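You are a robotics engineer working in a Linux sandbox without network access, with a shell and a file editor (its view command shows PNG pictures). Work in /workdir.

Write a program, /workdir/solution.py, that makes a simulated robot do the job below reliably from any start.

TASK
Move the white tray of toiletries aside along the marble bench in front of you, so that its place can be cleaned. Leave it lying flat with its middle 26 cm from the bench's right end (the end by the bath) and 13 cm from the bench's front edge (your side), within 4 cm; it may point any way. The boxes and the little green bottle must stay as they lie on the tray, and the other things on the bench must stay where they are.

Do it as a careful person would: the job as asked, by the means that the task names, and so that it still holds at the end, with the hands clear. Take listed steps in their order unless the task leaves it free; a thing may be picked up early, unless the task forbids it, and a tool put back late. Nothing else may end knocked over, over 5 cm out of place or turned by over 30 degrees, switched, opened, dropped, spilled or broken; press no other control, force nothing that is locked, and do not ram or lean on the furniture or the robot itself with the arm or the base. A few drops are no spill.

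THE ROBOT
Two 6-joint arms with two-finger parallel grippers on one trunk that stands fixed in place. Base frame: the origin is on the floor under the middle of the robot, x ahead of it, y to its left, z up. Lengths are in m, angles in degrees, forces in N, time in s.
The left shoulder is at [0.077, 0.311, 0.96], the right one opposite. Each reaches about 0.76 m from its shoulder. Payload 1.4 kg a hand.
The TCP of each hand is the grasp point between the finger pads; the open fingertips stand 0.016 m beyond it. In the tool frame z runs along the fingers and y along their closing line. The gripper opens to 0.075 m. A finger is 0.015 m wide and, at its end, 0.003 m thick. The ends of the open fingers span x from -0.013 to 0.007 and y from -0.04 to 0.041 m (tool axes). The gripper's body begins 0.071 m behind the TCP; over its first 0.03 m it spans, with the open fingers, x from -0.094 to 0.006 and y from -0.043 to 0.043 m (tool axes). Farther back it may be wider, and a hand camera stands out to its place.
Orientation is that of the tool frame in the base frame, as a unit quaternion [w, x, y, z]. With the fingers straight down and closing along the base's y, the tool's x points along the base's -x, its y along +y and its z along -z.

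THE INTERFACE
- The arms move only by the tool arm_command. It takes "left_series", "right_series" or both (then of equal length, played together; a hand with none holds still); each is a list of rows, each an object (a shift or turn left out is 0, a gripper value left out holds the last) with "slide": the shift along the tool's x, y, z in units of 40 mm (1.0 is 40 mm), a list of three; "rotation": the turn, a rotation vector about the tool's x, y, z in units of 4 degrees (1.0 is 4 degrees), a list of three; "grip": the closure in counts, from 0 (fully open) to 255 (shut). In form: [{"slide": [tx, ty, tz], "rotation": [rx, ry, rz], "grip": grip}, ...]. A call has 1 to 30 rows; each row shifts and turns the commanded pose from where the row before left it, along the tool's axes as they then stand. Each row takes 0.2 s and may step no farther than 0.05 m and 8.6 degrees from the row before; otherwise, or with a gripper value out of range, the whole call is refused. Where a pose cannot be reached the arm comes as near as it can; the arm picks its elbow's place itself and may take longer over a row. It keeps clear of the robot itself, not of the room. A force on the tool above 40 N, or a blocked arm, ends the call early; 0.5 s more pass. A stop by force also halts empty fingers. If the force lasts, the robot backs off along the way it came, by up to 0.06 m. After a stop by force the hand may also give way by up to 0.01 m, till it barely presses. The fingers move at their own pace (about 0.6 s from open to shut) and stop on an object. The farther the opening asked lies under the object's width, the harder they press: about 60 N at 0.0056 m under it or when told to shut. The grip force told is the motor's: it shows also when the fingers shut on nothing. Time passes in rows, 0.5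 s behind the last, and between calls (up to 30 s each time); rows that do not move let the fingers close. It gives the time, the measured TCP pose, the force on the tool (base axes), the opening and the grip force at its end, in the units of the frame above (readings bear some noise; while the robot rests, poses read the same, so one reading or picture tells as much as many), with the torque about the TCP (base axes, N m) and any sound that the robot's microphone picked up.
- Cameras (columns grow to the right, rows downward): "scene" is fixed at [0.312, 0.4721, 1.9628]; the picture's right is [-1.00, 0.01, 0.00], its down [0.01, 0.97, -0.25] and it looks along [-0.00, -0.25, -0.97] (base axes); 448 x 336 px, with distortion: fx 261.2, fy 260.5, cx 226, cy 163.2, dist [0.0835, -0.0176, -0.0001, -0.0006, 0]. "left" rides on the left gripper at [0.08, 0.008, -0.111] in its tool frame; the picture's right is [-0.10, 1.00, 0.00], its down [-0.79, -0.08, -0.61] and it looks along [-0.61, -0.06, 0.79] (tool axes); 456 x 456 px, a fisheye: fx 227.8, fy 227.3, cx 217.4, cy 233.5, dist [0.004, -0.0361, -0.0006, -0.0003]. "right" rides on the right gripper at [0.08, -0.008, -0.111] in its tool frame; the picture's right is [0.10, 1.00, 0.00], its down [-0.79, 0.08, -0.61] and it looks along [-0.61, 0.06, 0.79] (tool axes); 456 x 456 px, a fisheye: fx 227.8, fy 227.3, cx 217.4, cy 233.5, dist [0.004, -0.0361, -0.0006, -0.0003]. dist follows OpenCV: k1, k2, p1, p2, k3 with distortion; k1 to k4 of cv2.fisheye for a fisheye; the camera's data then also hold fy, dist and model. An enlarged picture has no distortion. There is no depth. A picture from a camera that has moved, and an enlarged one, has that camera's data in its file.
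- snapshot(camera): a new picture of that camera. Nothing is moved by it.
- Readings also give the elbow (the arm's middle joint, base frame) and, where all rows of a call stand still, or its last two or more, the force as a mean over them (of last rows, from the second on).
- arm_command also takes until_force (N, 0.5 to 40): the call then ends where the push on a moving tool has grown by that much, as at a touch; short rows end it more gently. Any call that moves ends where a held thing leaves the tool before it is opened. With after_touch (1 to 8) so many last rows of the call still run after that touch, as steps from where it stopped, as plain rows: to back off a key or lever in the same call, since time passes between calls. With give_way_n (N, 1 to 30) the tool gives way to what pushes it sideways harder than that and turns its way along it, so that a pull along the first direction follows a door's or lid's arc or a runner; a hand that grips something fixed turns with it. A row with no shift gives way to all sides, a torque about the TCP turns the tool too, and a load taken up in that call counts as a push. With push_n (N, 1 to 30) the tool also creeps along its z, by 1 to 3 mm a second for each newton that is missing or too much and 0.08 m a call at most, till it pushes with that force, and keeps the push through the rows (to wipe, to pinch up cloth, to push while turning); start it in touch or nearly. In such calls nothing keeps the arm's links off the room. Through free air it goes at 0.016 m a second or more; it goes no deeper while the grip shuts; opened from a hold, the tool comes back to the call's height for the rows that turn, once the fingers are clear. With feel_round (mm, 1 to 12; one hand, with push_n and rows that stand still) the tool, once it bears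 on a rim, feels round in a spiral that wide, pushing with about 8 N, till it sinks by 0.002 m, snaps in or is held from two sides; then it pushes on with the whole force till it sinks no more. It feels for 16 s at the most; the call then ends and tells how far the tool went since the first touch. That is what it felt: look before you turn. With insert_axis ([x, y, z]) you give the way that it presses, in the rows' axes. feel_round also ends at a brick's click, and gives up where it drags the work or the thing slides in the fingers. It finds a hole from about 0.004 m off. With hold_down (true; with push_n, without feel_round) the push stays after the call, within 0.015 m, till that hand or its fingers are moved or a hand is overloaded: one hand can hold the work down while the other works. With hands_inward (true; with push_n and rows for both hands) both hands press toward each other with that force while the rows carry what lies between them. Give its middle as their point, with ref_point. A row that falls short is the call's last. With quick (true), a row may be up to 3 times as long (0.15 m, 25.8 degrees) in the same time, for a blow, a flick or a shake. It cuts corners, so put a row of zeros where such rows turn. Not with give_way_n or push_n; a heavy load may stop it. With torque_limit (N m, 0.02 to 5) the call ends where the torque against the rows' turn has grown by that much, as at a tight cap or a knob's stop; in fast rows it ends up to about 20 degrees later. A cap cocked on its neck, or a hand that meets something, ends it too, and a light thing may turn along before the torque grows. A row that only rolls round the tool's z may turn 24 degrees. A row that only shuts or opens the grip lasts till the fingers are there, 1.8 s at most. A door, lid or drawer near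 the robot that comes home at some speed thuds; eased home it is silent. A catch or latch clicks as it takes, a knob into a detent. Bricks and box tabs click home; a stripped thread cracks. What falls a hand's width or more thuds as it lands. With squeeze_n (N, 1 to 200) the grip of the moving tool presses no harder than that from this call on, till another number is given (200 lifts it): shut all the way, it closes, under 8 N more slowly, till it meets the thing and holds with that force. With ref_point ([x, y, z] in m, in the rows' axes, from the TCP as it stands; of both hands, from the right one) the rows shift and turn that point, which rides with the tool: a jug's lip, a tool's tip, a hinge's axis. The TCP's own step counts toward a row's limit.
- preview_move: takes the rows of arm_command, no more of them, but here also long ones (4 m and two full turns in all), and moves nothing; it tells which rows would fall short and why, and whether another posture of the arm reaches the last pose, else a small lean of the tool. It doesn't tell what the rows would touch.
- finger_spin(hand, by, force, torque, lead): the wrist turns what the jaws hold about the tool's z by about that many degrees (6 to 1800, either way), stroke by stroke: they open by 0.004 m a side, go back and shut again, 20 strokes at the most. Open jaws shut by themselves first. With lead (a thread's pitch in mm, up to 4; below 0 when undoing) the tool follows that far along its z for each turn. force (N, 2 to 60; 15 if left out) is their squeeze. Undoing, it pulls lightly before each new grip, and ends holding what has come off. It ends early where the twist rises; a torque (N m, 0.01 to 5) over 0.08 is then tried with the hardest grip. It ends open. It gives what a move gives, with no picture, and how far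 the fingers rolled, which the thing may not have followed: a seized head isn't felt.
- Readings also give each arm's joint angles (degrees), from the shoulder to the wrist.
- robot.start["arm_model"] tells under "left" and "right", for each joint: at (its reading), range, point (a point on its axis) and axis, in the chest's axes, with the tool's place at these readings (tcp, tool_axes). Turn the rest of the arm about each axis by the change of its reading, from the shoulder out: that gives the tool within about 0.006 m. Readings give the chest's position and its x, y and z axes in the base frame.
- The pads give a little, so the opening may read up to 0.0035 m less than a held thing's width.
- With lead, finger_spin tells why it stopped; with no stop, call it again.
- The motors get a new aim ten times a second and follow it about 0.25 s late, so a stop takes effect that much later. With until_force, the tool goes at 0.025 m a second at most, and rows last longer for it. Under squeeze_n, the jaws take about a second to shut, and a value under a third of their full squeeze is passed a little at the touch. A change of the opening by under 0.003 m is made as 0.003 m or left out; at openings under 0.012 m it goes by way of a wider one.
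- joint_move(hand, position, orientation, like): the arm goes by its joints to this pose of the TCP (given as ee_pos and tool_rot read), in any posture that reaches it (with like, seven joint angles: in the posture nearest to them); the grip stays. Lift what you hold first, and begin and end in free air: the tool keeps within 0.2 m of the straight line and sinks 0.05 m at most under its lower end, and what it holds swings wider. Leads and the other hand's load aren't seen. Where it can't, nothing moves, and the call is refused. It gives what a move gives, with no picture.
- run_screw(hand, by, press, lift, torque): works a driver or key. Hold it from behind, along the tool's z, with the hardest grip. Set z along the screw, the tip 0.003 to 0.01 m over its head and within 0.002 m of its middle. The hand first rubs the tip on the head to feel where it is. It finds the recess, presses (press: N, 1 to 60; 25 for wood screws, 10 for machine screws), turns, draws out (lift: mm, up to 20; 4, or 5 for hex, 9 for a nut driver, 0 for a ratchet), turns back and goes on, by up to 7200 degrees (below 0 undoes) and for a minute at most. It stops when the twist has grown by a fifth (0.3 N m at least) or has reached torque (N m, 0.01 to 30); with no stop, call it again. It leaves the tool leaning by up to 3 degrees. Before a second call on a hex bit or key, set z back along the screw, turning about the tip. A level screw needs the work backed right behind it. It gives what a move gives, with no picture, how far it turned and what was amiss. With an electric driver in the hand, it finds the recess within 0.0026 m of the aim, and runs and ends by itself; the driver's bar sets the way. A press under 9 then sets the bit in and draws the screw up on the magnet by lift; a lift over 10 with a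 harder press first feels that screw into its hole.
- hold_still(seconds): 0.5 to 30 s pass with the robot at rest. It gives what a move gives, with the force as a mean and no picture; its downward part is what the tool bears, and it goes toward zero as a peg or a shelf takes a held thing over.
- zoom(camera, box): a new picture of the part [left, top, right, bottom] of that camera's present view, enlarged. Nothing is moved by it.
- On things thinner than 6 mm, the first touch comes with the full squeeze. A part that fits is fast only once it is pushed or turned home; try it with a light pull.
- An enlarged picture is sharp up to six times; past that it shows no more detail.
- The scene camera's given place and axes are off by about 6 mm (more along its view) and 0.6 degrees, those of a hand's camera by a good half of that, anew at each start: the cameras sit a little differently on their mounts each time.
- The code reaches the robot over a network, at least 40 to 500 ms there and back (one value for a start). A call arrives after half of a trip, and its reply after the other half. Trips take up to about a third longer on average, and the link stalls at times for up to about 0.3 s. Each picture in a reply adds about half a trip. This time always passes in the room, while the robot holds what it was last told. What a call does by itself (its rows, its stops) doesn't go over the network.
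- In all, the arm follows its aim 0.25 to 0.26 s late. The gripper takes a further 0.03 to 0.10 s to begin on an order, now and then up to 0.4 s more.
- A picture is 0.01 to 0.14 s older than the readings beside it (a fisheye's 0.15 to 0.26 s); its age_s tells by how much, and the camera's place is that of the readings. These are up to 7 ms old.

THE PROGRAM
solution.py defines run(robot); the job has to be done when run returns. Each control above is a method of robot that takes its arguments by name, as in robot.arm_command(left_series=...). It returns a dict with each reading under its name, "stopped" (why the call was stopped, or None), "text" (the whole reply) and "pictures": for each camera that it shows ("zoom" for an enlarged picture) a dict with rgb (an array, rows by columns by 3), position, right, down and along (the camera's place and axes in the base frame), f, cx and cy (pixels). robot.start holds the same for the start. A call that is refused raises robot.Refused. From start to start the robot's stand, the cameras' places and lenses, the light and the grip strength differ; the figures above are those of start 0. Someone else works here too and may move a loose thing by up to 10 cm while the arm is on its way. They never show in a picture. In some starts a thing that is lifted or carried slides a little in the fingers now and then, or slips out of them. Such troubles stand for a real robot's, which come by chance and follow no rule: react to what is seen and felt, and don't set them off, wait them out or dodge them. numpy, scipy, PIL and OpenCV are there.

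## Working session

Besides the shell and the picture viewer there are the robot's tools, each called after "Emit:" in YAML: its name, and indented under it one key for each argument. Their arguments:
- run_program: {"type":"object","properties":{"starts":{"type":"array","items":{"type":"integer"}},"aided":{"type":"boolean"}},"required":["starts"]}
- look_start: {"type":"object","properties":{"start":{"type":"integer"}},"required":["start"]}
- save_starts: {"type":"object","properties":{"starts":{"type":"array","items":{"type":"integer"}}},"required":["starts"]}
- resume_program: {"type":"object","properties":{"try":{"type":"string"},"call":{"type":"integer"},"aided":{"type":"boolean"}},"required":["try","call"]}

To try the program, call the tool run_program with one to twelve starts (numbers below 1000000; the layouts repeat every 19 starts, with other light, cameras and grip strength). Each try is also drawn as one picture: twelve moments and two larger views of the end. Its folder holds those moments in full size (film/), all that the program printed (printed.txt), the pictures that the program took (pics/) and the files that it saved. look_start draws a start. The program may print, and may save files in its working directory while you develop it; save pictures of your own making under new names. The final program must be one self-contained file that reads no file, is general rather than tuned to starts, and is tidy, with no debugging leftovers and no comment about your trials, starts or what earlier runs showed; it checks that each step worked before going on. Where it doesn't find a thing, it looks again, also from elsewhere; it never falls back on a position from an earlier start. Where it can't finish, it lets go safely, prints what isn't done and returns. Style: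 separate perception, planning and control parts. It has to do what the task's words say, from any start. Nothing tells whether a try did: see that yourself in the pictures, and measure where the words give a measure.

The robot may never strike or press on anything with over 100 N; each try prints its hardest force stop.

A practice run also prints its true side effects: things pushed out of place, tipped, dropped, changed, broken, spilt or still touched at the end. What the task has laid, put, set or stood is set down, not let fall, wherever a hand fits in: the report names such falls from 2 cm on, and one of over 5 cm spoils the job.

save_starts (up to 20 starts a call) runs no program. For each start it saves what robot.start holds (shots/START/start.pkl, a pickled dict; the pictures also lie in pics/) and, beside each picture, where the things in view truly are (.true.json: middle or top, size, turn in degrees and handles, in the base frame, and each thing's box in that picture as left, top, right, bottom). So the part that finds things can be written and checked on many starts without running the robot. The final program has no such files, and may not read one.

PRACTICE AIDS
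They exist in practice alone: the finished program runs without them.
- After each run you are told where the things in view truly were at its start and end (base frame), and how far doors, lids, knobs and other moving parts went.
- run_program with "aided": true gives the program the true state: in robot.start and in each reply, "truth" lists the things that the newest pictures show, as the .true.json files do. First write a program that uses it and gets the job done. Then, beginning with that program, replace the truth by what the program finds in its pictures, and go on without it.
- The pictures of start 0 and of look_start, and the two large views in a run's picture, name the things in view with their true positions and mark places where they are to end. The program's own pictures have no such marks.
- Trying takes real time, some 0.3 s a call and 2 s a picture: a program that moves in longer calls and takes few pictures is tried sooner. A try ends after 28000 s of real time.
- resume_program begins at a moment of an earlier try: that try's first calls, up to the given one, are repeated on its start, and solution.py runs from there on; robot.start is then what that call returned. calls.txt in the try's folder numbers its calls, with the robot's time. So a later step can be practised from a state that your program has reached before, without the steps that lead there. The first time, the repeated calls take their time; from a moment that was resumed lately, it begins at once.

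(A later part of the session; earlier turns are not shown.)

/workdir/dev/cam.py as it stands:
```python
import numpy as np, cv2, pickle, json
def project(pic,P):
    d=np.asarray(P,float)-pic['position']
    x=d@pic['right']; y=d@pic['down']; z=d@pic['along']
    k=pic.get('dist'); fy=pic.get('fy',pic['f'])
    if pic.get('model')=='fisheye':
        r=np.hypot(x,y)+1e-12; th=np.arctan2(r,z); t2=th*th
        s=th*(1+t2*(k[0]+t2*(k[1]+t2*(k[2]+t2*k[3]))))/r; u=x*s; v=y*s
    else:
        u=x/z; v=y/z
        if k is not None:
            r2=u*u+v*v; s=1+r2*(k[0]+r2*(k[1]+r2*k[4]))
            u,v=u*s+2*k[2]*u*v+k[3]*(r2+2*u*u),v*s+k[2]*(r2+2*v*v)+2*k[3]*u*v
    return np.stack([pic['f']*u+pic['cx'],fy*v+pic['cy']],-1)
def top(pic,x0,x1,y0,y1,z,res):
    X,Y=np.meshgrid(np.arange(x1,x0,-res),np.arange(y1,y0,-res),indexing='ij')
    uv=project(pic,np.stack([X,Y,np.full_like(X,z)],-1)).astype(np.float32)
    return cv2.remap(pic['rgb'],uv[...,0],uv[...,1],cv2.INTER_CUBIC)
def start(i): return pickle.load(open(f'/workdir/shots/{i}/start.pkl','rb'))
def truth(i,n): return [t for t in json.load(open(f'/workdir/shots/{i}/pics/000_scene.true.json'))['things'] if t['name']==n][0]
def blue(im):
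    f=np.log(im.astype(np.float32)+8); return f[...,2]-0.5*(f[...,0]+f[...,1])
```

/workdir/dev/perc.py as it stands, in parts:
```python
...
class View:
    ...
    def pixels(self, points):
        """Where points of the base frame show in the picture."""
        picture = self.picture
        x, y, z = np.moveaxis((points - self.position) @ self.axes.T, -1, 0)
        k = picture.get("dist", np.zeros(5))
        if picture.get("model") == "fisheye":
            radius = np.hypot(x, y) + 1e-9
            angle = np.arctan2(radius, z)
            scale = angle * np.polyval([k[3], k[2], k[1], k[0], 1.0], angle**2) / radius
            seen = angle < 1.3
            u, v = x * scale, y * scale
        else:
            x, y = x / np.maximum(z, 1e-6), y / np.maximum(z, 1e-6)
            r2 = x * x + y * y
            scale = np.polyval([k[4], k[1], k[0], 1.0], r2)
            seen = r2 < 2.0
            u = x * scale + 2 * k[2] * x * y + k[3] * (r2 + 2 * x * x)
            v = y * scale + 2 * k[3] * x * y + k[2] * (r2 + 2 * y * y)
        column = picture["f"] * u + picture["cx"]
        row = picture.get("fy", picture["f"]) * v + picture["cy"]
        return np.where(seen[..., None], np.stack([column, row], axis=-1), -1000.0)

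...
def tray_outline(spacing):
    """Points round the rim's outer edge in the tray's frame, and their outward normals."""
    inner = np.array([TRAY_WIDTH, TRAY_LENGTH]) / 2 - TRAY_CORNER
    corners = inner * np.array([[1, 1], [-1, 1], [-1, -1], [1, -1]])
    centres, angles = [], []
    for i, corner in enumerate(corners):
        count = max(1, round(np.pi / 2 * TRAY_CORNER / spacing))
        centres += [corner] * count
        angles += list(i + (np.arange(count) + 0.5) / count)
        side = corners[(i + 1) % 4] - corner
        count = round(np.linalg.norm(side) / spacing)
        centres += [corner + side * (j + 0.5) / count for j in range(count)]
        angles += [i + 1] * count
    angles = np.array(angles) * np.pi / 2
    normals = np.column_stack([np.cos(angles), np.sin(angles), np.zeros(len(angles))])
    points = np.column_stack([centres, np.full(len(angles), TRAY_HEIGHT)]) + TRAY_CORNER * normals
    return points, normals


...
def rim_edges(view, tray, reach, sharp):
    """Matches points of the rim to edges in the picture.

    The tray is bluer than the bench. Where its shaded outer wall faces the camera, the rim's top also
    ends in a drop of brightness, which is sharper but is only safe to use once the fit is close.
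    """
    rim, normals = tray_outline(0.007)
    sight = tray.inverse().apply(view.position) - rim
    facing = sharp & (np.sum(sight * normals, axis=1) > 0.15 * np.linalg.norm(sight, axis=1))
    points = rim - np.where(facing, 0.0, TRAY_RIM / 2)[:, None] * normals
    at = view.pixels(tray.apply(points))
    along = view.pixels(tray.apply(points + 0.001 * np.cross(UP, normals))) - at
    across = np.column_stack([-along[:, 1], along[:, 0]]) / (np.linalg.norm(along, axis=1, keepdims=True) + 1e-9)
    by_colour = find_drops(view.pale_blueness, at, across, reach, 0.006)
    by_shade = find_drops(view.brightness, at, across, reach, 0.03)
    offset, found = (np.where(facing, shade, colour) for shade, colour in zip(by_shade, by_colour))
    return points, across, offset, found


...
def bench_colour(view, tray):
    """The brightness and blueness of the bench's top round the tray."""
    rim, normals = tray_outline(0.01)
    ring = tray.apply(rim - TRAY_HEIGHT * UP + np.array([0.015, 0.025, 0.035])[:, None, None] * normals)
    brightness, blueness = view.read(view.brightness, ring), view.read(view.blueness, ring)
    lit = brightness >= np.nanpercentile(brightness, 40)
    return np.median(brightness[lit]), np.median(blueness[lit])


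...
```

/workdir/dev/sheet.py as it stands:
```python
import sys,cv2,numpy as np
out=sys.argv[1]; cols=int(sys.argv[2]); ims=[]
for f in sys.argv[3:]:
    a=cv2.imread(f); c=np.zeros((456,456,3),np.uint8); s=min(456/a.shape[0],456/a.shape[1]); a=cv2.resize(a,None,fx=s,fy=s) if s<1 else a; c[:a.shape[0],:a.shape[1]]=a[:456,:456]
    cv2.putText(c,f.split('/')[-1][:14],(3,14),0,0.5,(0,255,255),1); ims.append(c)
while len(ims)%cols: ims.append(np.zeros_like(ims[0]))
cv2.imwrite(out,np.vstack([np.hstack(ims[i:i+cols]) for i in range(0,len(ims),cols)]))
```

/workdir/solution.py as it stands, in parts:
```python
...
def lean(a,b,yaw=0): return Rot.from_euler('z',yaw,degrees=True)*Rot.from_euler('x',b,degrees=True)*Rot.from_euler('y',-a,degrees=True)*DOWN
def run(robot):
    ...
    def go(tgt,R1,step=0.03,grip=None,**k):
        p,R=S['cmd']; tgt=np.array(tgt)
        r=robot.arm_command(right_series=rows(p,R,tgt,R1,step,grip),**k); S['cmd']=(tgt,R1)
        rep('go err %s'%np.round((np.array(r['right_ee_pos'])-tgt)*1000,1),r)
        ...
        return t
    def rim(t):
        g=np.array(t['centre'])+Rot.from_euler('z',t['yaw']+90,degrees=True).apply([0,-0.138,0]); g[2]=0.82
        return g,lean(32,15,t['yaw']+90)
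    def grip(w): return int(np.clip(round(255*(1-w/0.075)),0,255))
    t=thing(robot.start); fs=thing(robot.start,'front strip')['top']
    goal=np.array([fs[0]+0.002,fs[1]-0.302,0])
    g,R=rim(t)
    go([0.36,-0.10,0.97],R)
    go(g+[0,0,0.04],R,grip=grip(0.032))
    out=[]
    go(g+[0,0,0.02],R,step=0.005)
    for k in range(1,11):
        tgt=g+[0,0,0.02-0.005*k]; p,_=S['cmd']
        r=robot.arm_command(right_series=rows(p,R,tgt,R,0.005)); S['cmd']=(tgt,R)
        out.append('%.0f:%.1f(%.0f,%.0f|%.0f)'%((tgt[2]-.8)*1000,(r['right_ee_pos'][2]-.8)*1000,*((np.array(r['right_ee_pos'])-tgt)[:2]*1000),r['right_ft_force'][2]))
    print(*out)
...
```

```bash
cd /workdir; cat > dev/src.py <<'E'
"""Slides the tray of toiletries along the bench to the place that the task names.

The scene camera finds the tray and the bench's front right corner, and the right hand's camera
locates the tray's right rim. The fingers feel their way down astride that rim, pinch it lightly and
draw the tray over the bench in short legs, so that it stays flat. Each leg is checked by sight.

Lengths are in metres and angles in degrees.
"""

from dataclasses import dataclass

import cv2
import numpy as np
from scipy.ndimage import gaussian_filter1d
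from scipy.optimize import least_squares
from scipy.spatial.transform import Rotation

# The task.
GOAL_FROM_FRONT = 0.13
GOAL_FROM_END = 0.26
GOAL_TOLERANCE = 0.04

# The tray's shape. Its frame lies in the middle of its underside, with y along its length.
TRAY_LENGTH = 0.284
TRAY_WIDTH = 0.178
TRAY_HEIGHT = 0.016
TRAY_CORNER = 0.028
TRAY_RIM = 0.0035
TRAY_FLARE = 15.0

UP = np.array([0.0, 0.0, 1.0])


# ----------------------------------------------------------------------------------------------
# Geometry
# ----------------------------------------------------------------------------------------------


def turn(axes, degrees):
    return Rotation.from_euler(axes, degrees, degrees=True)


@dataclass(frozen=True)
class Pose:
    position: np.ndarray
    rotation: Rotation

    @classmethod
    def at(cls, x=0.0, y=0.0, z=0.0, yaw=0.0):
        return cls(np.array([x, y, z], float), turn("z", yaw))

    def apply(self, points):
        return np.asarray(points, float) @ self.rotation.as_matrix().T + self.position

    def inverse(self):
        back = self.rotation.inv()
        return Pose(-back.apply(self.position), back)

    def __mul__(self, other):
        return Pose(self.apply(other.position), self.rotation * other.rotation)

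    def shifted(self, by):
        return Pose(self.position + by, self.rotation)

    def turned(self, rotation, about):
        return Pose(about + rotation.apply(self.position - about), rotation * self.rotation)

    def toward(self, other, share):
        spin = Rotation.from_rotvec(share * (self.rotation.inv() * other.rotation).as_rotvec())
        return Pose(self.position + share * (other.position - self.position), self.rotation * spin)

    def levelled(self):
        return Pose.at(*self.position, self.yaw)

    def distance(self, other):
        return float(np.linalg.norm(other.position - self.position))

    def angle(self, other):
        return float(np.degrees((self.rotation.inv() * other.rotation).magnitude()))

    @property
    def yaw(self):
        ahead = self.rotation.apply([1.0, 0.0, 0.0])
        return float(np.degrees(np.arctan2(ahead[1], ahead[0])))


def plane_grid(frame, xs, ys, height=0.0):
    """Points of a frame's plane, with its x down the rows and its y along the columns."""
    x, y = np.meshgrid(xs, ys, indexing="ij")
    return frame.apply(np.stack([x, y, np.full_like(x, height)], axis=-1))


def tray_outline(spacing):
    """Points round the rim's outer edge in the tray's frame, and their outward normals."""
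    inner = np.array([TRAY_WIDTH, TRAY_LENGTH]) / 2 - TRAY_CORNER
    corners = inner * np.array([[1, 1], [-1, 1], [-1, -1], [1, -1]])
    centres, quarters = [], []
    for i, corner in enumerate(corners):
        count = round(np.pi / 2 * TRAY_CORNER / spacing)
        centres += [corner] * count
        quarters += list(i + (np.arange(count) + 0.5) / count)
        side = corners[(i + 1) % 4] - corner
        count = round(np.linalg.norm(side) / spacing)
        centres += [corner + side * (j + 0.5) / count for j in range(count)]
        quarters += [i + 1] * count
    angles = np.array(quarters) * np.pi / 2
    normals = np.column_stack([np.cos(angles), np.sin(angles), np.zeros(len(angles))])
    points = np.column_stack([centres, np.full(len(angles), TRAY_HEIGHT)]) + TRAY_CORNER * normals
    return points, normals


# ----------------------------------------------------------------------------------------------
# Perception
# ----------------------------------------------------------------------------------------------

# Which of a pose's x, y, z and turns about x, y, z a fit may change.
ON_THE_BENCH = [0, 1, 5]
LEVEL = [0, 1, 2, 5]
ANY_WAY = [0, 1, 2, 3, 4, 5]


def sample(cue, pixels):
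    """A cue's values at a grid of pixels; NaN outside the picture."""
    return cv2.remap(cue, pixels.astype(np.float32), None, cv2.INTER_LINEAR, borderValue=np.nan)


class View:
    """A camera's picture as logarithmic cues, which don't depend on exposure or colour cast."""

    def __init__(self, picture):
        self.picture = picture
        self.fisheye = picture.get("model") == "fisheye"
        self.position = np.asarray(picture["position"], float)
        self.axes = np.array([picture[name] for name in ("right", "down", "along")], float)
        log = np.log(cv2.GaussianBlur(picture["rgb"].astype(np.float32), (0, 0), 0.7) + 8.0)
        brightness = log.mean(axis=2)
        blueness = log[..., 2] - log[..., :2].mean(axis=2)
        white = brightness >= np.percentile(brightness, 85)
        self.brightness = brightness - np.median(brightness[white])
        self.blueness = blueness - np.median(blueness[white])
        pale = (self.brightness > (-1.2 if self.fisheye else -0.7)) & (np.abs(self.blueness) < 0.3)
        self.pale_blueness = np.where(pale, self.blueness, np.float32("nan"))

    def pixels(self, points):
        """Where points of the base frame show in the picture."""
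        picture = self.picture
        x, y, z = np.moveaxis((points - self.position) @ self.axes.T, -1, 0)
        k = picture["dist"]
        if self.fisheye:
            radius = np.hypot(x, y) + 1e-9
            angle = np.arctan2(radius, z)
            scale = angle * np.polyval([k[3], k[2], k[1], k[0], 1.0], angle**2) / radius
            u, v, seen = x * scale, y * scale, angle < 1.3
        else:
            x, y = x / np.maximum(z, 1e-6), y / np.maximum(z, 1e-6)
            r2 = x * x + y * y
            scale = np.polyval([k[4], k[1], k[0], 1.0], r2)
            u = x * scale + 2 * k[2] * x * y + k[3] * (r2 + 2 * x * x)
            v = y * scale + 2 * k[3] * x * y + k[2] * (r2 + 2 * y * y)
            seen = r2 < 2.0
        pixels = np.stack([picture["f"] * u + picture["cx"], picture["fy"] * v + picture["cy"]], axis=-1)
        return np.where(seen[..., None], pixels, -1000.0)

    def read(self, cue, points):
        return sample(cue, self.pixels(points))


def rough_trays(view, planes, span, yaws, cell=0.005):
    """For each plane, where within the span the tray's outline matches best; the best first."""
    reach = int(np.hypot(TRAY_LENGTH, TRAY_WIDTH) / 2 / cell) + 1
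    points, normals = tray_outline(cell)
    templates = np.zeros((len(yaws), 2 * reach + 1, 2 * reach + 1, 2), np.float32)
    for template, yaw in zip(templates, yaws):
        cells = np.round(turn("z", yaw).apply(points - TRAY_RIM * normals)[:, :2] / cell).astype(int) + reach
        np.add.at(template, tuple(cells.T), -turn("z", yaw).apply(normals)[:, :2])
    xs, ys = (np.arange(-int(half / cell) - reach, int(half / cell) + reach + 1) * cell for half in span)
    found = []
    for plane in planes:
        blueness = view.read(view.pale_blueness, plane_grid(plane, xs, ys, TRAY_HEIGHT))
        slope = np.nan_to_num(np.stack(np.gradient(blueness), axis=-1))
        slope /= np.linalg.norm(slope, axis=-1, keepdims=True) + 0.015
        slope = cv2.GaussianBlur(slope.astype(np.float32), (0, 0), 1.0)
        match = np.array([cv2.matchTemplate(slope, template, cv2.TM_CCORR) for template in templates])
        k, i, j = np.unravel_index(match.argmax(), match.shape)
        found.append((match[k, i, j], plane * Pose.at(xs[i + reach], ys[j + reach], yaw=yaws[k])))
    return [pose for _, pose in sorted(found, key=lambda entry: -entry[0])]


def find_drops(cue, at, across, reach, least):
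    """Searches across an outline for a drop of the cue: its offset in pixels, and whether there is one."""
    steps = np.arange(-reach - 3, reach + 3.25, 0.5)
    profile = sample(cue, at[:, None] + steps[None, :, None] * across[:, None])
    drop = np.nan_to_num(-gaussian_filter1d(profile, 1.4, axis=1, order=1, truncate=2.5) / 0.5)
    peak = np.zeros(drop.shape, bool)
    peak[:, 1:-1] = (drop[:, 1:-1] >= drop[:, :-2]) & (drop[:, 1:-1] > np.maximum(drop[:, 2:], least))
    merit = np.where(peak, np.minimum(drop, 5 * least), 0.0) * np.exp(-0.5 * (steps / reach) ** 2)
    best = np.clip(merit.argmax(axis=1), 1, len(steps) - 2)
    before, top, after = (drop[np.arange(len(at)), best + i] for i in (-1, 0, 1))
    between = np.clip((after - before) / np.maximum(2 * top - before - after, 1e-9), -1, 1)
    return steps[best] + 0.25 * between, peak.any(axis=1)


def rim_edges(view, tray, reach, use_shade):
    """Matches points of the rim to edges in the picture.

    The tray is bluer than the bench. Where its shaded outer wall faces the camera, the rim also ends
    in a drop of brightness, which is sharper but only safe to use once the fit is close.
    """
    rim, normals = tray_outline(0.007)
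    sight = tray.inverse().apply(view.position) - rim
    shaded = use_shade & (np.sum(sight * normals, axis=1) > 0.15 * np.linalg.norm(sight, axis=1))
    points = rim - np.where(shaded, 0.0, TRAY_RIM)[:, None] * normals
    at = view.pixels(tray.apply(points))
    along = view.pixels(tray.apply(points + 0.001 * np.cross(UP, normals))) - at
    across = np.column_stack([-along[:, 1], along[:, 0]]) / (np.linalg.norm(along, axis=1, keepdims=True) + 1e-9)
    by_shade = find_drops(view.brightness, at, across, reach, 0.03)
    by_colour = find_drops(view.pale_blueness, at, across, reach, 0.006)
    offset, found = (np.where(shaded, shade, colour) for shade, colour in zip(by_shade, by_colour))
    return points, across, offset, found


def fit_tray(view, rough, free):
    """Draws a rough pose onto the rim in the picture: the pose, and the share of the rim that fits."""

    def moved(values):
        change = np.zeros(6)
        change[free] = values
        return Pose(rough.position + 0.01 * change[:3], Rotation.from_rotvec(0.05 * change[3:]) * rough.rotation)

    def misfit(values, points, edges, across):
        distance = np.sum((view.pixels(moved(values).apply(points)) - edges) * across, axis=1)
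        return np.concatenate([distance, 0.3 * values])

    if view.fisheye:
        passes = [(6, False), (4, False), (5, True), (3, True), (2, True)]
    else:
        passes = [(3, False), (2, False), (2, False)]
    values = np.zeros(len(free))
    for reach, use_shade in passes:
        points, across, offset, found = rim_edges(view, moved(values), reach, use_shade)
        edges = view.pixels(moved(values).apply(points)) + offset[:, None] * across
        matches = (points[found], edges[found], across[found])
        values = least_squares(misfit, values, args=matches, loss="cauchy", f_scale=reach / 4).x
    _, _, offset, found = rim_edges(view, moved(values), 2, view.fisheye)
    return moved(values), float(np.mean(found & (np.abs(offset) < 1.0)))


def best_tray(view, roughs, free, least_share):
    tray, share = max((fit_tray(view, rough, free) for rough in roughs), key=lambda fit: fit[1])
    return tray if share >= least_share else None


def search_tray(view):
    """The tray anywhere within the arms' reach, on a top of any usual height; None if it doesn't show."""
    planes = [Pose.at(0.5, 0.0, height) for height in np.arange(0.65, 0.96, 0.05)]
    roughs = rough_trays(view, planes, (0.3, 0.55), np.arange(-90, 90, 5))
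    return best_tray(view, roughs[:5], ANY_WAY if view.fisheye else LEVEL, 0.65)


def track_tray(view, expected):
    """The tray near where it is expected, in the fixed camera's view; None if it doesn't show."""
    roughs = rough_trays(view, [expected], (0.16, 0.16), np.arange(-48, 49, 3))
    return best_tray(view, roughs, ON_THE_BENCH, 0.5)


def tray_from_hand(view, expected):
    """The tray as a hand's camera sees it; None if it doesn't show.

    The hand's readings are some degrees off, so the tray seems to lean. A grasp that is planned on this
    apparent pose makes up for that error.
    """
    leans = [turn("xy", [a, b]) for a in range(-6, 7, 3) for b in range(-6, 7, 3)]
    planes = [expected.turned(lean, view.position) for lean in leans]
    return best_tray(view, rough_trays(view, planes, (0.14, 0.14), np.arange(-40, 41, 5))[:8], ANY_WAY, 0.65)


def bench_colour(view, tray):
    """The brightness and blueness of the bench's top round the tray."""
    rim, normals = tray_outline(0.01)
    ring = tray.apply(rim - TRAY_HEIGHT * UP + np.array([0.015, 0.025, 0.035])[:, None, None] * normals)
    brightness, blueness = view.read(view.brightness, ring), view.read(view.blueness, ring)
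    lit = brightness >= np.nanpercentile(brightness, 40)
    return np.median(brightness[lit]), np.median(blueness[lit])


def edge_evidence(view, colour, frame, places, along, darkest):
    """For lines x = place of a frame: at each point along them, how much it looks like the bench's edge.

    The bench lies on the side of greater x. Where what lies beyond is darker than the bench by more than
    darkest, it is taken for an arm that hides the edge.
    """
    grid = plane_grid(frame, places, along)
    brightness = view.read(view.brightness, grid) - colour[0]
    blueness = view.read(view.blueness, grid) - colour[1]

    def beside(values, rows):
        return np.roll(values, -rows, axis=0)

    step = np.maximum(beside(brightness, 2) - beside(brightness, -2), 0.0) / 0.2
    step += np.abs(beside(blueness, 2) - beside(blueness, -2)) / 0.06
    marble = np.exp(-((blueness / 0.05) ** 2) - (brightness / 0.6) ** 4)
    inside = np.mean([beside(marble, rows) for rows in (3, 6, 9)], axis=0)
    evidence = np.nan_to_num(inside * (beside(brightness, -4) > -darkest) * step**2 / (step**2 + 1.0))
    evidence[:4] = evidence[-9:] = 0.0
    return evidence


def clear_peak(places, scores, least):
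    """The middle of the highest peak, if it is high enough and has no rival; else None."""
    near = np.abs(places - places[scores.argmax()]) < 0.03
    if scores.max() < max(least, 1.5 * scores[~near].max()):
        return None
    return float(np.average(places[near], weights=np.maximum(scores[near] - 0.7 * scores.max(), 0.0)))


def find_bench(views, tray):
    """The bench's front right corner, with x to the back and y to the left; None if it doesn't show.

    The views are of one camera in one place: what an arm hides in one may show in another.
    """
    colours = [bench_colour(view, tray) for view in views]

    def line_scores(frame, places, along, darkest):
        evidence = [edge_evidence(view, colour, frame, places, along, darkest) for view, colour in zip(views, colours)]
        return np.max(evidence, axis=0).mean(axis=1)

    places = np.arange(-0.35, 0.0, 0.003)
    frames = [tray * Pose.at(yaw=yaw - tray.yaw) for yaw in np.arange(-20, 20.1, 0.5)]
    fronts = [line_scores(frame, places, np.arange(-0.45, 0.45, 0.01), np.inf) for frame in frames]
    best = int(np.argmax(np.max(fronts, axis=1)))
    front = clear_peak(places, fronts[best], 0.3)
    if front is None:
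        return None
    on_front = frames[best] * Pose.at(x=front)
    places = np.arange(-1.0, -TRAY_LENGTH / 2, 0.003)
    end = clear_peak(places, line_scores(on_front * Pose.at(yaw=90), places, -np.arange(0.01, 0.28, 0.005), 0.8), 0.25)
    return None if end is None else on_front * Pose.at(y=end)
E
cat > dev/e1.py <<'E'
import sys,time,pickle; sys.path.insert(0,'dev')
from cam import start,truth; import src; from src import *
np.set_printoptions(precision=0,suppress=True,linewidth=200)
L=[]
cp=src.clear_peak
def spy(p,s,l):
    near=np.abs(p-p[s.argmax()])<0.03; L.append('%.2f/%.2f'%(s.max(),s[~near].max())); return cp(p,s,l)
src.clear_peak=spy
bt=src.best_tray
def spy2(v,r,f,l):
    L.append('%.2f'%max(fit_tray(v,x,f)[1] for x in r)); return bt(v,r,f,l)
src.best_tray=spy2
for i in map(int,sys.argv[1:]):
    s=start(i); c=np.array(truth(i,'amenity tray')['centre'])-[0,0,0.008]; L.clear()
    v=View(s['pictures']['scene']); p=search_tray(v)
    if p is None: print(i,'NO TRAY',L); continue
    b=find_bench([v],p)
    print(i,(p.position-c)*1000,'bench',None if b is None else (b.inverse().apply(p.position)[:2]-[0.12,0.54])*1000,*L)
E
python3 dev/e1.py $(seq 0 18)
```

```text
0 [2. 1. 9.] bench [-1. -6.] 0.94 0.68/0.09 0.30/0.13
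1 [-9.  4. -1.] bench None 0.99 0.60/0.07 0.18/0.07
2 [11.  4. 17.] bench None 0.87 0.68/0.15 0.20/0.13
3 [ 5. 14. 20.] bench [1. 2.] 0.87 0.65/0.12 0.56/0.06
4 [ 6. -7.  2.] bench [-2. -2.] 0.94 0.59/0.13 0.42/0.21
5 [-1.  1.  6.] bench [-1.  6.] 0.92 0.74/0.10 0.76/0.06
6 [-7.  6. 10.] bench [-3. -5.] 0.93 0.76/0.08 0.68/0.18
7 [-6.  6.  3.] bench [-3.  2.] 0.91 0.77/0.07 0.76/0.09
8 [-9.  8. 12.] bench [-1. -5.] 0.85 0.87/0.03 0.65/0.22
9 [ 4. -0.  6.] bench None 0.91 0.70/0.07 0.11/0.11
10 [ 4. -2. 12.] bench [-2. -2.] 0.83 0.83/0.05 0.68/0.10
11 [ 1.  1. 21.] bench [-1. -3.] 0.69 0.52/0.11 0.55/0.21
12 [-5.  8. -3.] bench [-2.  2.] 0.94 0.92/0.13 0.67/0.07
13 [-6. -1. 12.] bench [-1. -4.] 0.90 0.65/0.14 0.44/0.08
14 [-1. -1. -3.] bench [-3.  2.] 0.88 0.86/0.01 0.91/0.10
15 [ 4.  1. -3.] bench [-0. -1.] 0.82 0.72/0.10 0.49/0.08
16 [-8. -5. 14.] bench [-0. -1.] 0.85 0.61/0.11 0.37/0.10
17 [14. -2. -7.] bench [-1.  6.] 0.76 0.66/0.18 0.76/0.05
18 [ -9. -17.  -4.] bench [-3.  5.] 0.94 0.82/0.07 0.68/0.25
```

Emit:
save_starts:
  starts: [100,101,102,103,104,105,106,107,108,109,110,111,112,113,114,115,116,117,118,119]

```text
shots/100: start.pkl, pics/000_scene.true.json, pics/000_right.true.json, pics/000_left.true.json
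shots/101: start.pkl, pics/000_scene.true.json, pics/000_right.true.json, pics/000_left.true.json
shots/102: start.pkl, pics/000_scene.true.json, pics/000_right.true.json, pics/000_left.true.json
shots/103: start.pkl, pics/000_scene.true.json, pics/000_right.true.json, pics/000_left.true.json
shots/104: start.pkl, pics/000_scene.true.json, pics/000_right.true.json, pics/000_left.true.json
shots/105: start.pkl, pics/000_scene.true.json, pics/000_right.true.json, pics/000_left.true.json
shots/106: start.pkl, pics/000_scene.true.json, pics/000_right.true.json, pics/000_left.true.json
shots/107: start.pkl, pics/000_scene.true.json, pics/000_right.true.json, pics/000_left.true.json
shots/108: start.pkl, pics/000_scene.true.json, pics/000_right.true.json, pics/000_left.true.json
shots/109: start.pkl, pics/000_scene.true.json, pics/000_right.true.json, pics/000_left.true.json
shots/110: start.pkl, pics/000_scene.true.json, pics/000_right.true.json, pics/000_left.true.json
shots/111: start.pkl, pics/000_scene.true.json, pics/000_right.true.json, pics/000_left.true.json
shots/112: start.pkl, pics/000_scene.true.json, pics/000_right.true.json, pics/000_left.true.json
shots/113: start.pkl, pics/000_scene.true.json, pics/000_right.true.json, pics/000_left.true.json
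shots/114: start.pkl, pics/000_scene.true.json, pics/000_right.true.json, pics/000_left.true.json
shots/115: start.pkl, pics/000_scene.true.json, pics/000_right.true.json, pics/000_left.true.json
shots/116: start.pkl, pics/000_scene.true.json, pics/000_right.true.json, pics/000_left.true.json
shots/117: start.pkl, pics/000_scene.true.json, pics/000_right.true.json, pics/000_left.true.json
shots/118: start.pkl, pics/000_scene.true.json, pics/000_right.true.json, pics/000_left.true.json
shots/119: start.pkl, pics/000_scene.true.json, pics/000_right.true.json, pics/000_left.true.json
```

```bash
cd /workdir; python3 - <<'E'
s=open('dev/src.py').read()
s=s.replace('''        pale = (self.brightness > (-1.2 if self.fisheye else -0.7)) & (np.abs(self.blueness) < 0.3)
        self.pale_blueness = np.where(pale, self.blueness, np.float32("nan"))
''','''        pale = (self.brightness > -1.3) & (np.abs(self.blueness) < 0.3)
        self.pale_blueness = np.where(pale, self.blueness, np.float32("nan"))
''')
s=s.replace('''    def read(self, cue, points):
        return sample(cue, self.pixels(points))
''','''    def read(self, cue, points):
        return sample(cue, self.pixels(points))

    def white_at(self, points):
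        """Whether it is bright enough there for the bench or the tray. A hand's camera sees deeper shadows."""
        return self.read(self.brightness, points) > (-1.2 if self.fisheye else -0.7)
''')
s=s.replace('''        blueness = view.read(view.pale_blueness, plane_grid(plane, xs, ys, TRAY_HEIGHT))
''','''        grid = plane_grid(plane, xs, ys, TRAY_HEIGHT)
        blueness = np.where(view.white_at(grid), view.read(view.pale_blueness, grid), np.nan)
''')
s=s.replace('''    by_colour = find_drops(view.pale_blueness, at, across, reach, 0.006)
    offset, found = (np.where(shaded, shade, colour) for shade, colour in zip(by_shade, by_colour))
''','''    by_colour, coloured = find_drops(view.pale_blueness, at, across, reach, 0.006)
    on_bench = view.white_at(tray.apply(rim + 0.012 * normals)[None])[0]
    offset, found = np.where(shaded, by_shade, by_colour), np.where(shaded, darkens, coloured & on_bench)
''').replace("    by_shade = find_drops(","    by_shade, darkens = find_drops(")
open('dev/src.py','w').write(s)
E
python3 dev/e1.py 2 11 17 15 $(seq 100 119)
```

```text
2 [12.  3. 13.] bench None 0.96 0.68/0.11 0.18/0.13
11 [ 2. -2. 12.] bench [-1.  0.] 0.72 0.52/0.12 0.55/0.22
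17 [ 14.  -3. -10.] bench [-1.  6.] 0.99 0.66/0.18 0.76/0.05
15 [ 4.  1. -7.] bench [-1.  1.] 0.99 0.73/0.10 0.47/0.08
100 [ 6. -5.  8.] bench [-3. -1.] 1.00 0.89/0.02 0.64/0.29
101 [ 0. -3. -0.] bench [-3. -0.] 0.95 0.78/0.04 0.60/0.26
102 [ 2. -6. -1.] bench [-1.  2.] 0.96 0.70/0.08 0.56/0.15
103 [-4. -3. 11.] bench [-1.  2.] 0.98 0.68/0.08 0.50/0.14
104 [-2.  2. 10.] bench [-1. -0.] 0.98 0.55/0.10 0.31/0.10
105 [19.  7. -8.] bench [-2.  2.] 0.91 0.39/0.13 0.41/0.08
106 [-10.   8.  -8.] bench [-0.  4.] 0.97 0.58/0.12 0.44/0.09
107 [-3. -3. 22.] bench [-2.  0.] 0.98 0.62/0.08 0.37/0.05
108 [ 1. 16.  3.] bench None 0.99 0.62/0.08 0.21/0.06
109 [ 3.  3. 15.] bench [ -5. -10.] 0.94 0.87/0.02 0.78/0.13
110 [ 4. 10. -7.] bench [-2.  2.] 0.99 0.87/0.03 0.39/0.08
111 [14. 18. -0.] bench [-3. -6.] 1.00 0.78/0.11 0.66/0.17
112 [  5. -16.  12.] bench [-1.  4.] 0.99 0.53/0.15 0.45/0.17
113 [  9.  -5. -12.] bench [-3.  4.] 0.99 0.81/0.06 0.69/0.18
114 [ 1. -1.  9.] bench [-3. -0.] 0.98 0.81/0.08 0.55/0.20
115 [  6. -14.   2.] bench [-1.  1.] 0.94 0.58/0.14 0.44/0.18
116 [11. -6.  3.] bench [-1.  6.] 1.00 0.66/0.10 0.67/0.06
117 [-6. -6. 13.] bench [-2.  2.] 1.00 0.71/0.10 0.58/0.06
118 [  4. -16.   9.] bench [-3.  3.] 1.00 0.72/0.08 0.70/0.35
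119 [15.  9.  9.] bench [0. 3.] 0.99 0.56/0.13 0.41/0.06
```

```bash
cd /workdir; python3 - <<'E'
s=open('solution.py').read()
i=s.index("    go([0.36,-0.10,0.97],R)")
s=s[:i]+'''    for tgt in ([0.5,0,0.85],[0.62,0.14,0.85]):
        p,R0=S['cmd']
        r=robot.preview_move(right_series=[{'slide':list(R0.inv().apply(np.array(tgt)-p)/0.04),'rotation':list(np.degrees((R0.inv()*R).as_rotvec())/4)}])
        print({k:v for k,v in r.items() if k!='truth'})
    for tgt,RR in (([0.42,-0.12,1.0],lean(20,0)),([0.42,-0.22,1.02],lean(20,0)),([0.42,0.0,1.0],lean(25,10))):
        go(tgt,RR,grip=255); robot.arm_command(right_series=[{}]); robot.snapshot(camera='right')
'''
open('solution.py','w').write(s)
E
```

```text
(no output)
```

Emit:
run_program:
  starts: [9]
  aided: true

```text
start 9: the program ran to its end; ended at 9 s after 11 calls; force stops 0; side effects: none; picture: runs/009_start9/film.png
truly, at the start (base frame, m): amenity tray middle [0.47, 0.1, 0.808], turned -90.0 degrees; front strip top [0.478, 0.122, 0.8], turned -90.0 degrees; empty soap box middle [0.637, -0.175, 0.808], turned -87.0 degrees; comb box flap middle [0.412, 0.21, 0.806], turned to 62.0 degrees (shut 0.0, open 88.0); empty soap box flap middle [0.635, -0.142, 0.804], turned to 62.0 degrees (shut 0.0, open 88.0); dental kit box flap middle [0.45, 0.214, 0.813], turned to 0.0 degrees (shut 0.0, open 88.0); comb box middle [0.42, 0.111, 0.808], turned -86.0 degrees; dental kit box middle [0.458, 0.119, 0.813], turned -86.0 degrees; shampoo miniature middle [0.515, 0.217, 0.813], turned -90.0 degrees; tumbler middle [0.695, -0.28, 0.846], turned -90.0 degrees; shower cap box middle [0.521, 0.12, 0.811], turned -95.0 degrees; shower cap box middle [0.705, -0.165, 0.808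], turned -94.0 degrees; lid middle [0.537, 0.216, 0.813], turned -90.0 degrees; shower cap box flap middle [0.707, -0.138, 0.808], turned to 0.0 degrees (shut 0.0, open 88.0); toilet roll on the holder middle [0.473, -0.32, 0.604], turned -90.0 degrees; soap box middle [0.52, 0.176, 0.811], turned -95.0 degrees
truly, at the end (base frame, m): amenity tray middle [0.47, 0.1, 0.808], turned -90.0 degrees; front strip top [0.478, 0.122, 0.8], turned -90.0 degrees; comb box middle [0.42, 0.111, 0.808], turned -86.0 degrees; dental kit box middle [0.458, 0.119, 0.813], turned -86.0 degrees; shower cap box middle [0.521, 0.12, 0.811], turned -95.0 degrees; soap box middle [0.52, 0.176, 0.811], turned -95.0 degrees; comb box flap middle [0.412, 0.21, 0.806], turned to 62.0 degrees (shut 0.0, open 88.0); dental kit box flap middle [0.45, 0.214, 0.813], turned to 0.0 degrees (shut 0.0, open 88.0); shampoo miniature middle [0.515, 0.217, 0.813], turned -90.0 degrees; lid middle [0.537, 0.216, 0.813], turned -90.0 degrees; empty soap box flap middle [0.635, -0.142, 0.804], turned to 62.0 degrees (shut 0.0, open 88.0); empty soap box middle [0.637, -0.175, 0.808], turned -87.0 degrees; nail brush middle [0.695, 0.08, 0.817], turned -96.0 degrees; shower cap box flap middle [0.707, -0.138, 0.808], turned to 0.0 degrees (shut 0.0, open 88.0); basin plug middle [0.69, 0.165, 0.813], turned -90.0 degrees; glass cloth middle [0.745, -0.047, 0.811], its own corners [[0.684, 0.014, 0.803], [0.68, 0.003, 0.808], [0.666, -0.006, 0.811], [0.687, 0.015, 0.818]], 28% lying open
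truly, parts that move: comb box flap turns from 0 (shut) to 88 (open) degrees: 62 at the start, 62 to 62 on the way, 62 at the end; empty soap box flap turns from 0 (shut) to 88 (open) degrees: 62 at the start, 62 to 62 on the way, 62 at the end; dental kit box flap turns from 0 (shut) to 88 (open) degrees: 0 at the start, 0 to 0 on the way, 0 at the end; shower cap box flap turns from 0 (shut) to 88 (open) degrees: 0 at the start, 0 to 0 on the way, 0 at the end
{'stopped': None, 'text': 'every row is in reach', 'every row is in reach': '', 'pictures': {}}
{'stopped': None, 'text': "right hand would fall short: row 1 (row 1: the arm can't take that pose from this posture; short by 0.151 m and 12.0 degrees; no clear posture reaches the last pose from here)", 'right hand would fall short': "row 1 (row 1: the arm can't take that pose from this posture; short by 0.151 m and 12.0 degrees; no clear posture reaches the last pose from here)", 'pictures': {}}
```

```bash
cd /workdir; cat >> dev/cam.py <<'E'
def loadpic(f):
    d=json.load(open(f[:-4]+'.json')); d={k:(np.array(v) if isinstance(v,list) else v) for k,v in d.items()}; d['rgb']=cv2.imread(f)[...,::-1].copy(); return d
E
cat > dev/e3.py <<'E'
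import sys,glob; sys.path.insert(0,'dev')
from cam import *; import src; from src import *
np.set_printoptions(precision=1,suppress=True,linewidth=200)
d=sys.argv[1]; tray=search_tray(View(loadpic(d+'/pics/000_scene.png')))
for f in sorted(glob.glob(d+'/pics/*_right.png'))[1:]:
    v=View(loadpic(f))
    for q in (tray_from_hand(v,tray),search_tray(v)):
        if q is None: print(f,None); continue
        b=find_bench([v],q)
        print(f,(q.position-tray.position)*1000,np.degrees(q.rotation.as_rotvec()),fit_tray(v,q,ANY_WAY)[1],None if b is None else (b.inverse().apply(q.position)[:2]-[0.12,0.54])*1000)
E
d=$(ls -d runs/*start9 | tail -1); python3 dev/e3.py $d; python3 dev/sheet.py dev/t.png 3 $(ls $d/pics/*_right.png | tail -3)
```

```text
runs/009_start9/pics/005_right.png [-11.5   1.1  -4.6] [-0.6  0.3  2.3] 0.9354838709677419 [-2.5  0. ]
runs/009_start9/pics/005_right.png [-11.5   1.1  -4.6] [-0.6  0.3  2.3] 0.9354838709677419 [-2.5 -0.1]
runs/009_start9/pics/008_right.png [-14.   -2.1  -6.4] [-0.4  0.4  2.3] 0.8548387096774194 [-2.5  3. ]
runs/009_start9/pics/008_right.png [-14.   -2.1  -6.5] [-0.4  0.4  2.3] 0.8467741935483871 [-2.5  3.1]
runs/009_start9/pics/012_right.png [-5.1  2.9 -2.5] [-0.4 -0.4  2.1] 0.967741935483871 None
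runs/009_start9/pics/012_right.png [-5.1  2.9 -2.5] [-0.4 -0.4  2.1] 0.967741935483871 None
```

View /workdir/dev/t.png

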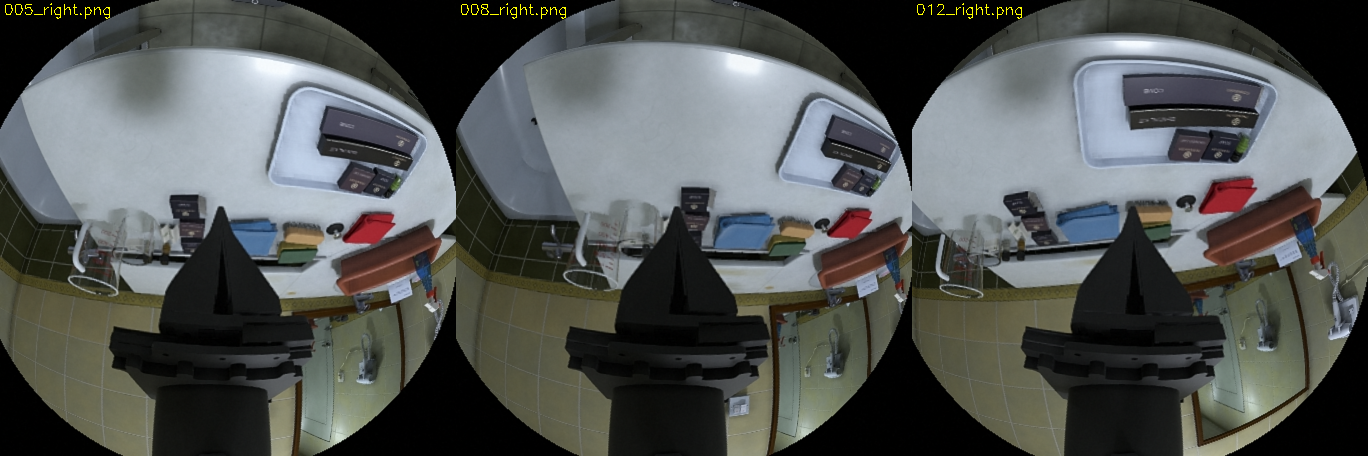

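```bash
cd /workdir; cat >> dev/src.py <<'E'


# ----------------------------------------------------------------------------------------------
# Planning
# ----------------------------------------------------------------------------------------------

PINCH_HEIGHT = 0.019  # of the TCP over the bench, with the fingertips on the tray's floor
RIGHT_RIM = np.array([0.0, -TRAY_LENGTH / 2, 0.0])  # in the tray's frame
GRASP_STYLES = ((32, 0.0), (36, -0.015), (40, -0.03), (42, -0.045))  # forward lean, place along the rim
VIEWPOINTS = np.array([[-0.05, -0.03, 0.10], [-0.07, 0.0, 0.13], [-0.10, -0.04, 0.15]])  # from the grasp
LONG_LEG = 0.15
SHORT_LEG = 0.04


def leaning(forward, left):
    """The tool's orientation with the fingers pointing down and that far forward and left, closing sideways."""
    return turn("x", left) * turn("y", 180 - forward)


LOOKOUTS = (
    Pose(np.array([0.42, -0.12, 1.0]), leaning(20, 0)),
    Pose(np.array([0.42, -0.22, 1.02]), leaning(20, 0)),
    Pose(np.array([0.42, 0.0, 1.0]), leaning(25, 10)),
)


def rim_grasps(tray):
    """Pinches on the right rim with the fingers along its sloping wall; later ones need less reach."""
    return [
        tray * Pose(RIGHT_RIM + [along, 0.001, PINCH_HEIGHT], leaning(forward, TRAY_FLARE))
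        for forward, along in GRASP_STYLES
    ]


def goal_miss(tray, bench):
    """How far the tray's middle lies from the goal."""
    x, y, _ = bench.inverse().apply(tray.position)
    return float(np.hypot(x - GOAL_FROM_FRONT, y - GOAL_FROM_END))


def next_stop(tray, bench):
    """Where the tray is to go next.

    It is first brought square and into line with the goal, since things stand behind that line. The last
    corrections only put its middle right.
    """
    here = bench.inverse() * tray
    x, y, _ = here.position
    if goal_miss(tray, bench) < SHORT_LEG and abs(here.yaw) < 10:
        return bench * Pose.at(GOAL_FROM_FRONT, GOAL_FROM_END, yaw=here.yaw)
    leg = LONG_LEG if abs(x - GOAL_FROM_FRONT) < 0.02 and abs(here.yaw) < 8 else SHORT_LEG
    return bench * Pose.at(GOAL_FROM_FRONT, y + np.clip(GOAL_FROM_END - y, -leg, leg))


def drawing_pose(hand, tray, stop):
    """Where a hand that holds the right rim has to go, to bring the tray to the stop."""
    shift = (stop.apply(RIGHT_RIM) - tray.apply(RIGHT_RIM)) * [1.0, 1.0, 0.0]
    return hand.turned(turn("z", stop.yaw - tray.yaw), hand.position).shifted(shift)


# ----------------------------------------------------------------------------------------------
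# Control
# ----------------------------------------------------------------------------------------------

ROW_TIME = 0.2
ROWS_PER_CALL = 30
FULL_OPENING = 0.075
ASTRIDE_OPENING = 0.032
RIM_OPENINGS = (0.002, 0.010)  # between which the fingers hold the tray's wall
PINCH_FORCE = 15.0  # N; too light to lever the tray off the bench
FREE_SPEED = 0.12
GENTLE_SPEED = 0.04
FEEL_STEP = 0.005
PRELOAD = 0.007  # how far the aim stays under the hand, so that the soft arm keeps the tray flat
LEFT_HAND_ASIDE = 0.42
ATTEMPTS = 6
LEGS = 14


class Setback(Exception):
    """A step didn't work out; the job can be taken up again after letting go."""


class GiveUp(Exception):
    """The job can't be finished."""


def row_between(start, end):
    step = start.inverse() * end
    return {"slide": (step.position / 0.04).tolist(), "rotation": (step.rotation.as_rotvec(degrees=True) / 4).tolist()}


def grip_counts(opening):
    return int(round(255 * (1 - opening / FULL_OPENING)))


class Hand:
    """One arm. Rows move its aim, which the soft joints trail, so both aim and measured pose are kept."""

    def __init__(self, robot, side):
        self.robot = robot
        self.side = side
        self.reading = robot.start
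        self.aim = self.pose

    @property
    def pose(self):
        w, x, y, z = self.reading[f"{self.side}_tool_rot"]
        return Pose(np.array(self.reading[f"{self.side}_ee_pos"], float), Rotation.from_quat([x, y, z, w]))

    @property
    def opening(self):
        return self.reading[f"{self.side}_width"]

    def play(self, rows, **options):
        for first in range(0, len(rows), ROWS_PER_CALL):
            series = {f"{self.side}_series": rows[first : first + ROWS_PER_CALL]}
            self.reading = self.robot.arm_command(**series, **options)
            if self.reading["stopped"] or "out of reach" in self.reading["text"]:
                self.aim = self.pose
                raise Setback(self.reading["stopped"] or f"the {self.side} hand fell short")

    def move(self, target, speed=FREE_SPEED, opening=None):
        """Goes straight to a pose, starting and ending softly."""
        start, self.aim = self.aim, target
        count = int(np.ceil(max(start.distance(target) / (speed * ROW_TIME), start.angle(target) / (40 * speed), 1)))
        poses = [start.toward(target, share) for share in (1 - np.cos(np.linspace(0, np.pi, count + 1))) / 2]
        rows = [row_between(a, b) for a, b in zip(poses, poses[1:])] + [{}]
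        if opening is not None:
            rows[0]["grip"] = grip_counts(opening)
        self.play(rows)

    def ease_fingers(self, opening):
        """Opens or closes the fingers slowly, so that they don't jolt what they meet."""
        count = max(1, int(abs(opening - self.opening) / 0.003))
        self.play([{"grip": grip_counts(width)} for width in np.linspace(self.opening, opening, count + 1)[1:]])

    def squeeze(self, force):
        self.play([{"grip": grip_counts(0.0)}] * 2, squeeze_n=force)

    def reaches(self, *poses):
        rows = [row_between(a, b) for a, b in zip((self.aim,) + poses, poses)]
        return "fall short" not in self.robot.preview_move(**{f"{self.side}_series": rows})["text"]

    def feel_down(self, depth):
        """Steps down till the hand no longer follows its aim; joint friction makes the force too unsure for this."""
        heights = [self.pose.position[2]]
        for _ in range(int(depth / FEEL_STEP)):
            self.move(self.aim.shifted(-FEEL_STEP * UP), GENTLE_SPEED)
            heights.append(self.pose.position[2])
            if len(heights) > 2 and heights[-3] - heights[-1] < 0.7 * FEEL_STEP:
                return
        raise Setback("the fingers didn't meet the bench")


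class TrayMover:
    """Does the job. The poses of tray and bench are kept as the scene camera sees them."""

    def __init__(self, robot):
        self.robot = robot
        self.left = Hand(robot, "left")
        self.right = Hand(robot, "right")
        self.tray = None
        self.bench = None

    def view(self, camera):
        return View(self.robot.snapshot(camera=camera)["pictures"][camera])

    def do_job(self):
        """Gives how far from the goal the tray is left."""
        self.clear_left_hand()
        self.survey()
        for _ in range(ATTEMPTS):
            if goal_miss(self.tray, self.bench) < GOAL_TOLERANCE / 2:
                break
            try:
                self.pinch_rim(self.approach())
                self.slide()
            except Setback as setback:
                print(f"Starting over: {setback}.")
            self.let_go()
            if self.track(self.tray) is None:
                self.survey()
        return goal_miss(self.tray, self.bench)

    def clear_left_hand(self):
        gap = LEFT_HAND_ASIDE - self.left.pose.position[1]
        if gap > 0.05:
            self.left.move(self.left.aim.shifted([-0.03, gap, 0.0]))

    def survey(self):
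        """Finds the tray and the bench's corner: with the scene camera, else with the hand's from some lookouts."""
        scenes = []
        for lookout in (None,) + LOOKOUTS:
            if lookout:
                self.right.move(lookout, opening=ASTRIDE_OPENING)
            scenes.append(self.view("scene"))
            tray = search_tray(scenes[-1])
            bench = tray and find_bench(scenes, tray)
            if lookout and not bench:
                close = self.view("right")
                seen = search_tray(close)
                corner = seen and find_bench([close], seen)
                if corner:
                    tray = tray or seen.levelled()
                    bench = tray * seen.inverse() * corner
            if bench:
                self.tray, self.bench = tray, bench
                return
        raise GiveUp("the tray or the bench's corner wasn't found")

    def track(self, expected):
        """Looks for the tray near a pose. Gives how far from there its right rim is, or None if it doesn't show."""
        seen = track_tray(self.view("scene"), expected)
        self.tray = seen or expected
        return seen and float(np.linalg.norm(seen.apply(RIGHT_RIM) - expected.apply(RIGHT_RIM)))

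    def check_unmoved(self, by):
        if (self.track(self.tray) or 0.0) > by:
            raise Setback("the tray has moved")

    def choose_grasp(self, tray):
        """The first grasp that the arm reaches with some length to spare."""
        for grasp in rim_grasps(tray):
            if self.right.reaches(grasp.shifted(VIEWPOINTS[0]), grasp.shifted([0.015, 0.015, 0.035]), grasp):
                return grasp
        raise GiveUp("the tray's rim is out of reach")

    def approach(self):
        """Brings the open fingers just over the rim, guided by the hand's camera. Gives the grasp."""
        rough = self.choose_grasp(self.tray)
        for viewpoint in VIEWPOINTS:
            self.right.move(rough.shifted(viewpoint), opening=ASTRIDE_OPENING)
            self.check_unmoved(0.03)
            seen = tray_from_hand(self.view("right"), self.tray)
            if seen:
                grasp = self.choose_grasp(seen)
                self.right.move(grasp.shifted(0.035 * UP), 2 * GENTLE_SPEED)
                self.check_unmoved(0.008)
                return grasp
        raise Setback("the hand's camera didn't find the tray")

    def pinch_rim(self, grasp):
        hand = self.right
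        hand.move(grasp.shifted(0.012 * UP), GENTLE_SPEED)
        hand.feel_down(0.05)
        if hand.pose.position[2] > grasp.position[2] + TRAY_HEIGHT:
            raise Setback("the fingers came down on something")
        self.check_unmoved(0.008)
        hand.ease_fingers(0.0125)
        hand.squeeze(PINCH_FORCE)
        self.check_hold()
        hand.move(hand.aim.shifted((hand.pose.position[2] - PRELOAD - hand.aim.position[2]) * UP), GENTLE_SPEED)

    def check_hold(self):
        if not RIM_OPENINGS[0] < self.right.opening < RIM_OPENINGS[1]:
            raise Setback("the fingers don't hold the rim")

    def slide(self):
        hand = self.right
        for _ in range(LEGS):
            if goal_miss(self.tray, self.bench) < GOAL_TOLERANCE / 5:
                return
            stop = next_stop(self.tray, self.bench)
            hand.move(drawing_pose(hand.aim, self.tray, stop), GENTLE_SPEED)
            self.check_hold()
            if (self.track(stop) or 0.0) > 0.05:
                raise Setback("the tray doesn't follow the hand")

    def let_go(self):
        """Takes the strain off the arm, so that it doesn't spring against the tray, opens and draws back."""
        hand = self.right
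        if hand.pose.position[2] > self.tray.position[2] + 0.09:
            return
        hand.move(Pose(hand.pose.position, hand.aim.rotation), GENTLE_SPEED)
        hand.ease_fingers(ASTRIDE_OPENING)
        hand.move(hand.aim * Pose.at(z=-0.04), GENTLE_SPEED)
        hand.move(hand.aim * Pose.at(z=-0.12))


def run(robot):
    mover = TrayMover(robot)
    try:
        miss = mover.do_job()
    except (GiveUp, Setback, robot.Refused) as trouble:
        print(f"Not done, the tray isn't known to be in its place: {trouble}.")
        if mover.tray:
            with suppress(Setback, robot.Refused):
                mover.let_go()
        return
    verdict = "Done" if miss < GOAL_TOLERANCE else "Not done"
    print(f"{verdict}: the tray's middle lies {100 * miss:.1f} cm from its place.")
E
sed -i 's/^from dataclasses import dataclass/from contextlib import suppress\nfrom dataclasses import dataclass/' dev/src.py
cat > dev/tail.py <<'E'


# ---- development log
_LOG=[]
def _L(*a): _LOG.append(' '.join(str(x) for x in a))
np.set_printoptions(precision=1,suppress=True,linewidth=200)
_play=Hand.play
def _p(self,rows,**o):
    try: _play(self,rows,**o)
    finally: _L('%.1f'%self.reading['t'],self.side[0],len(rows),'pos',self.pose.position*1000,'lag',(self.pose.position-self.aim.position)*1000,'yaw %.1f'%(self.pose*Pose(np.zeros(3),leaning(32,15).inv())).yaw,'w %.1f'%(self.opening*1000),self.reading[self.side+'_grip_force'],'F',self.reading[self.side+'_ft_force'])
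Hand.play=_p
_bt=best_tray
def best_tray(view,roughs,free,least):
    t,s=max((fit_tray(view,r,free) for r in roughs),key=lambda f:f[1])
    _L('   see','hand' if view.fisheye else 'scene',t.position*1000,np.degrees(t.rotation.as_rotvec()),'%.2f'%s)
    return t if s>=least else None
_fb=find_bench
def find_bench(v,t):
    b=_fb(v,t); _L('   bench',b and b.position*1000,b and round(b.yaw,1)); return b
_view=TrayMover.view
def _v(self,camera):
    r=self.robot.snapshot(camera=camera); T={t['name']:t for t in r.get('truth') or []}
    t=T.get('amenity tray'); b=T.get('shampoo miniature')
    if t: _L('      true',t['centre'],t['yaw']+90,t['foot_top_z'],b and turn('z',-t['yaw']-90).apply(np.array(b['centre'])-t['centre'])[:2]*1000)
    return View(r['pictures'][camera])
TrayMover.view=_v
_run=run
def run(robot):
    try: _run(robot)
    finally: open('dev.txt','w').write('\n'.join(_LOG)+'\n')
E
cat dev/src.py dev/tail.py > solution.py; python3 -c "
import solution as s, numpy as np
print(s.leaning(0,0).as_matrix().round(2)); print(s.leaning(32,15).apply([0,0,1])*100)"
```

```text
[[-1.  0.  0.]
 [ 0.  1.  0.]
 [-0.  0. -1.]]
[ 53.   21.9 -81.9]
```

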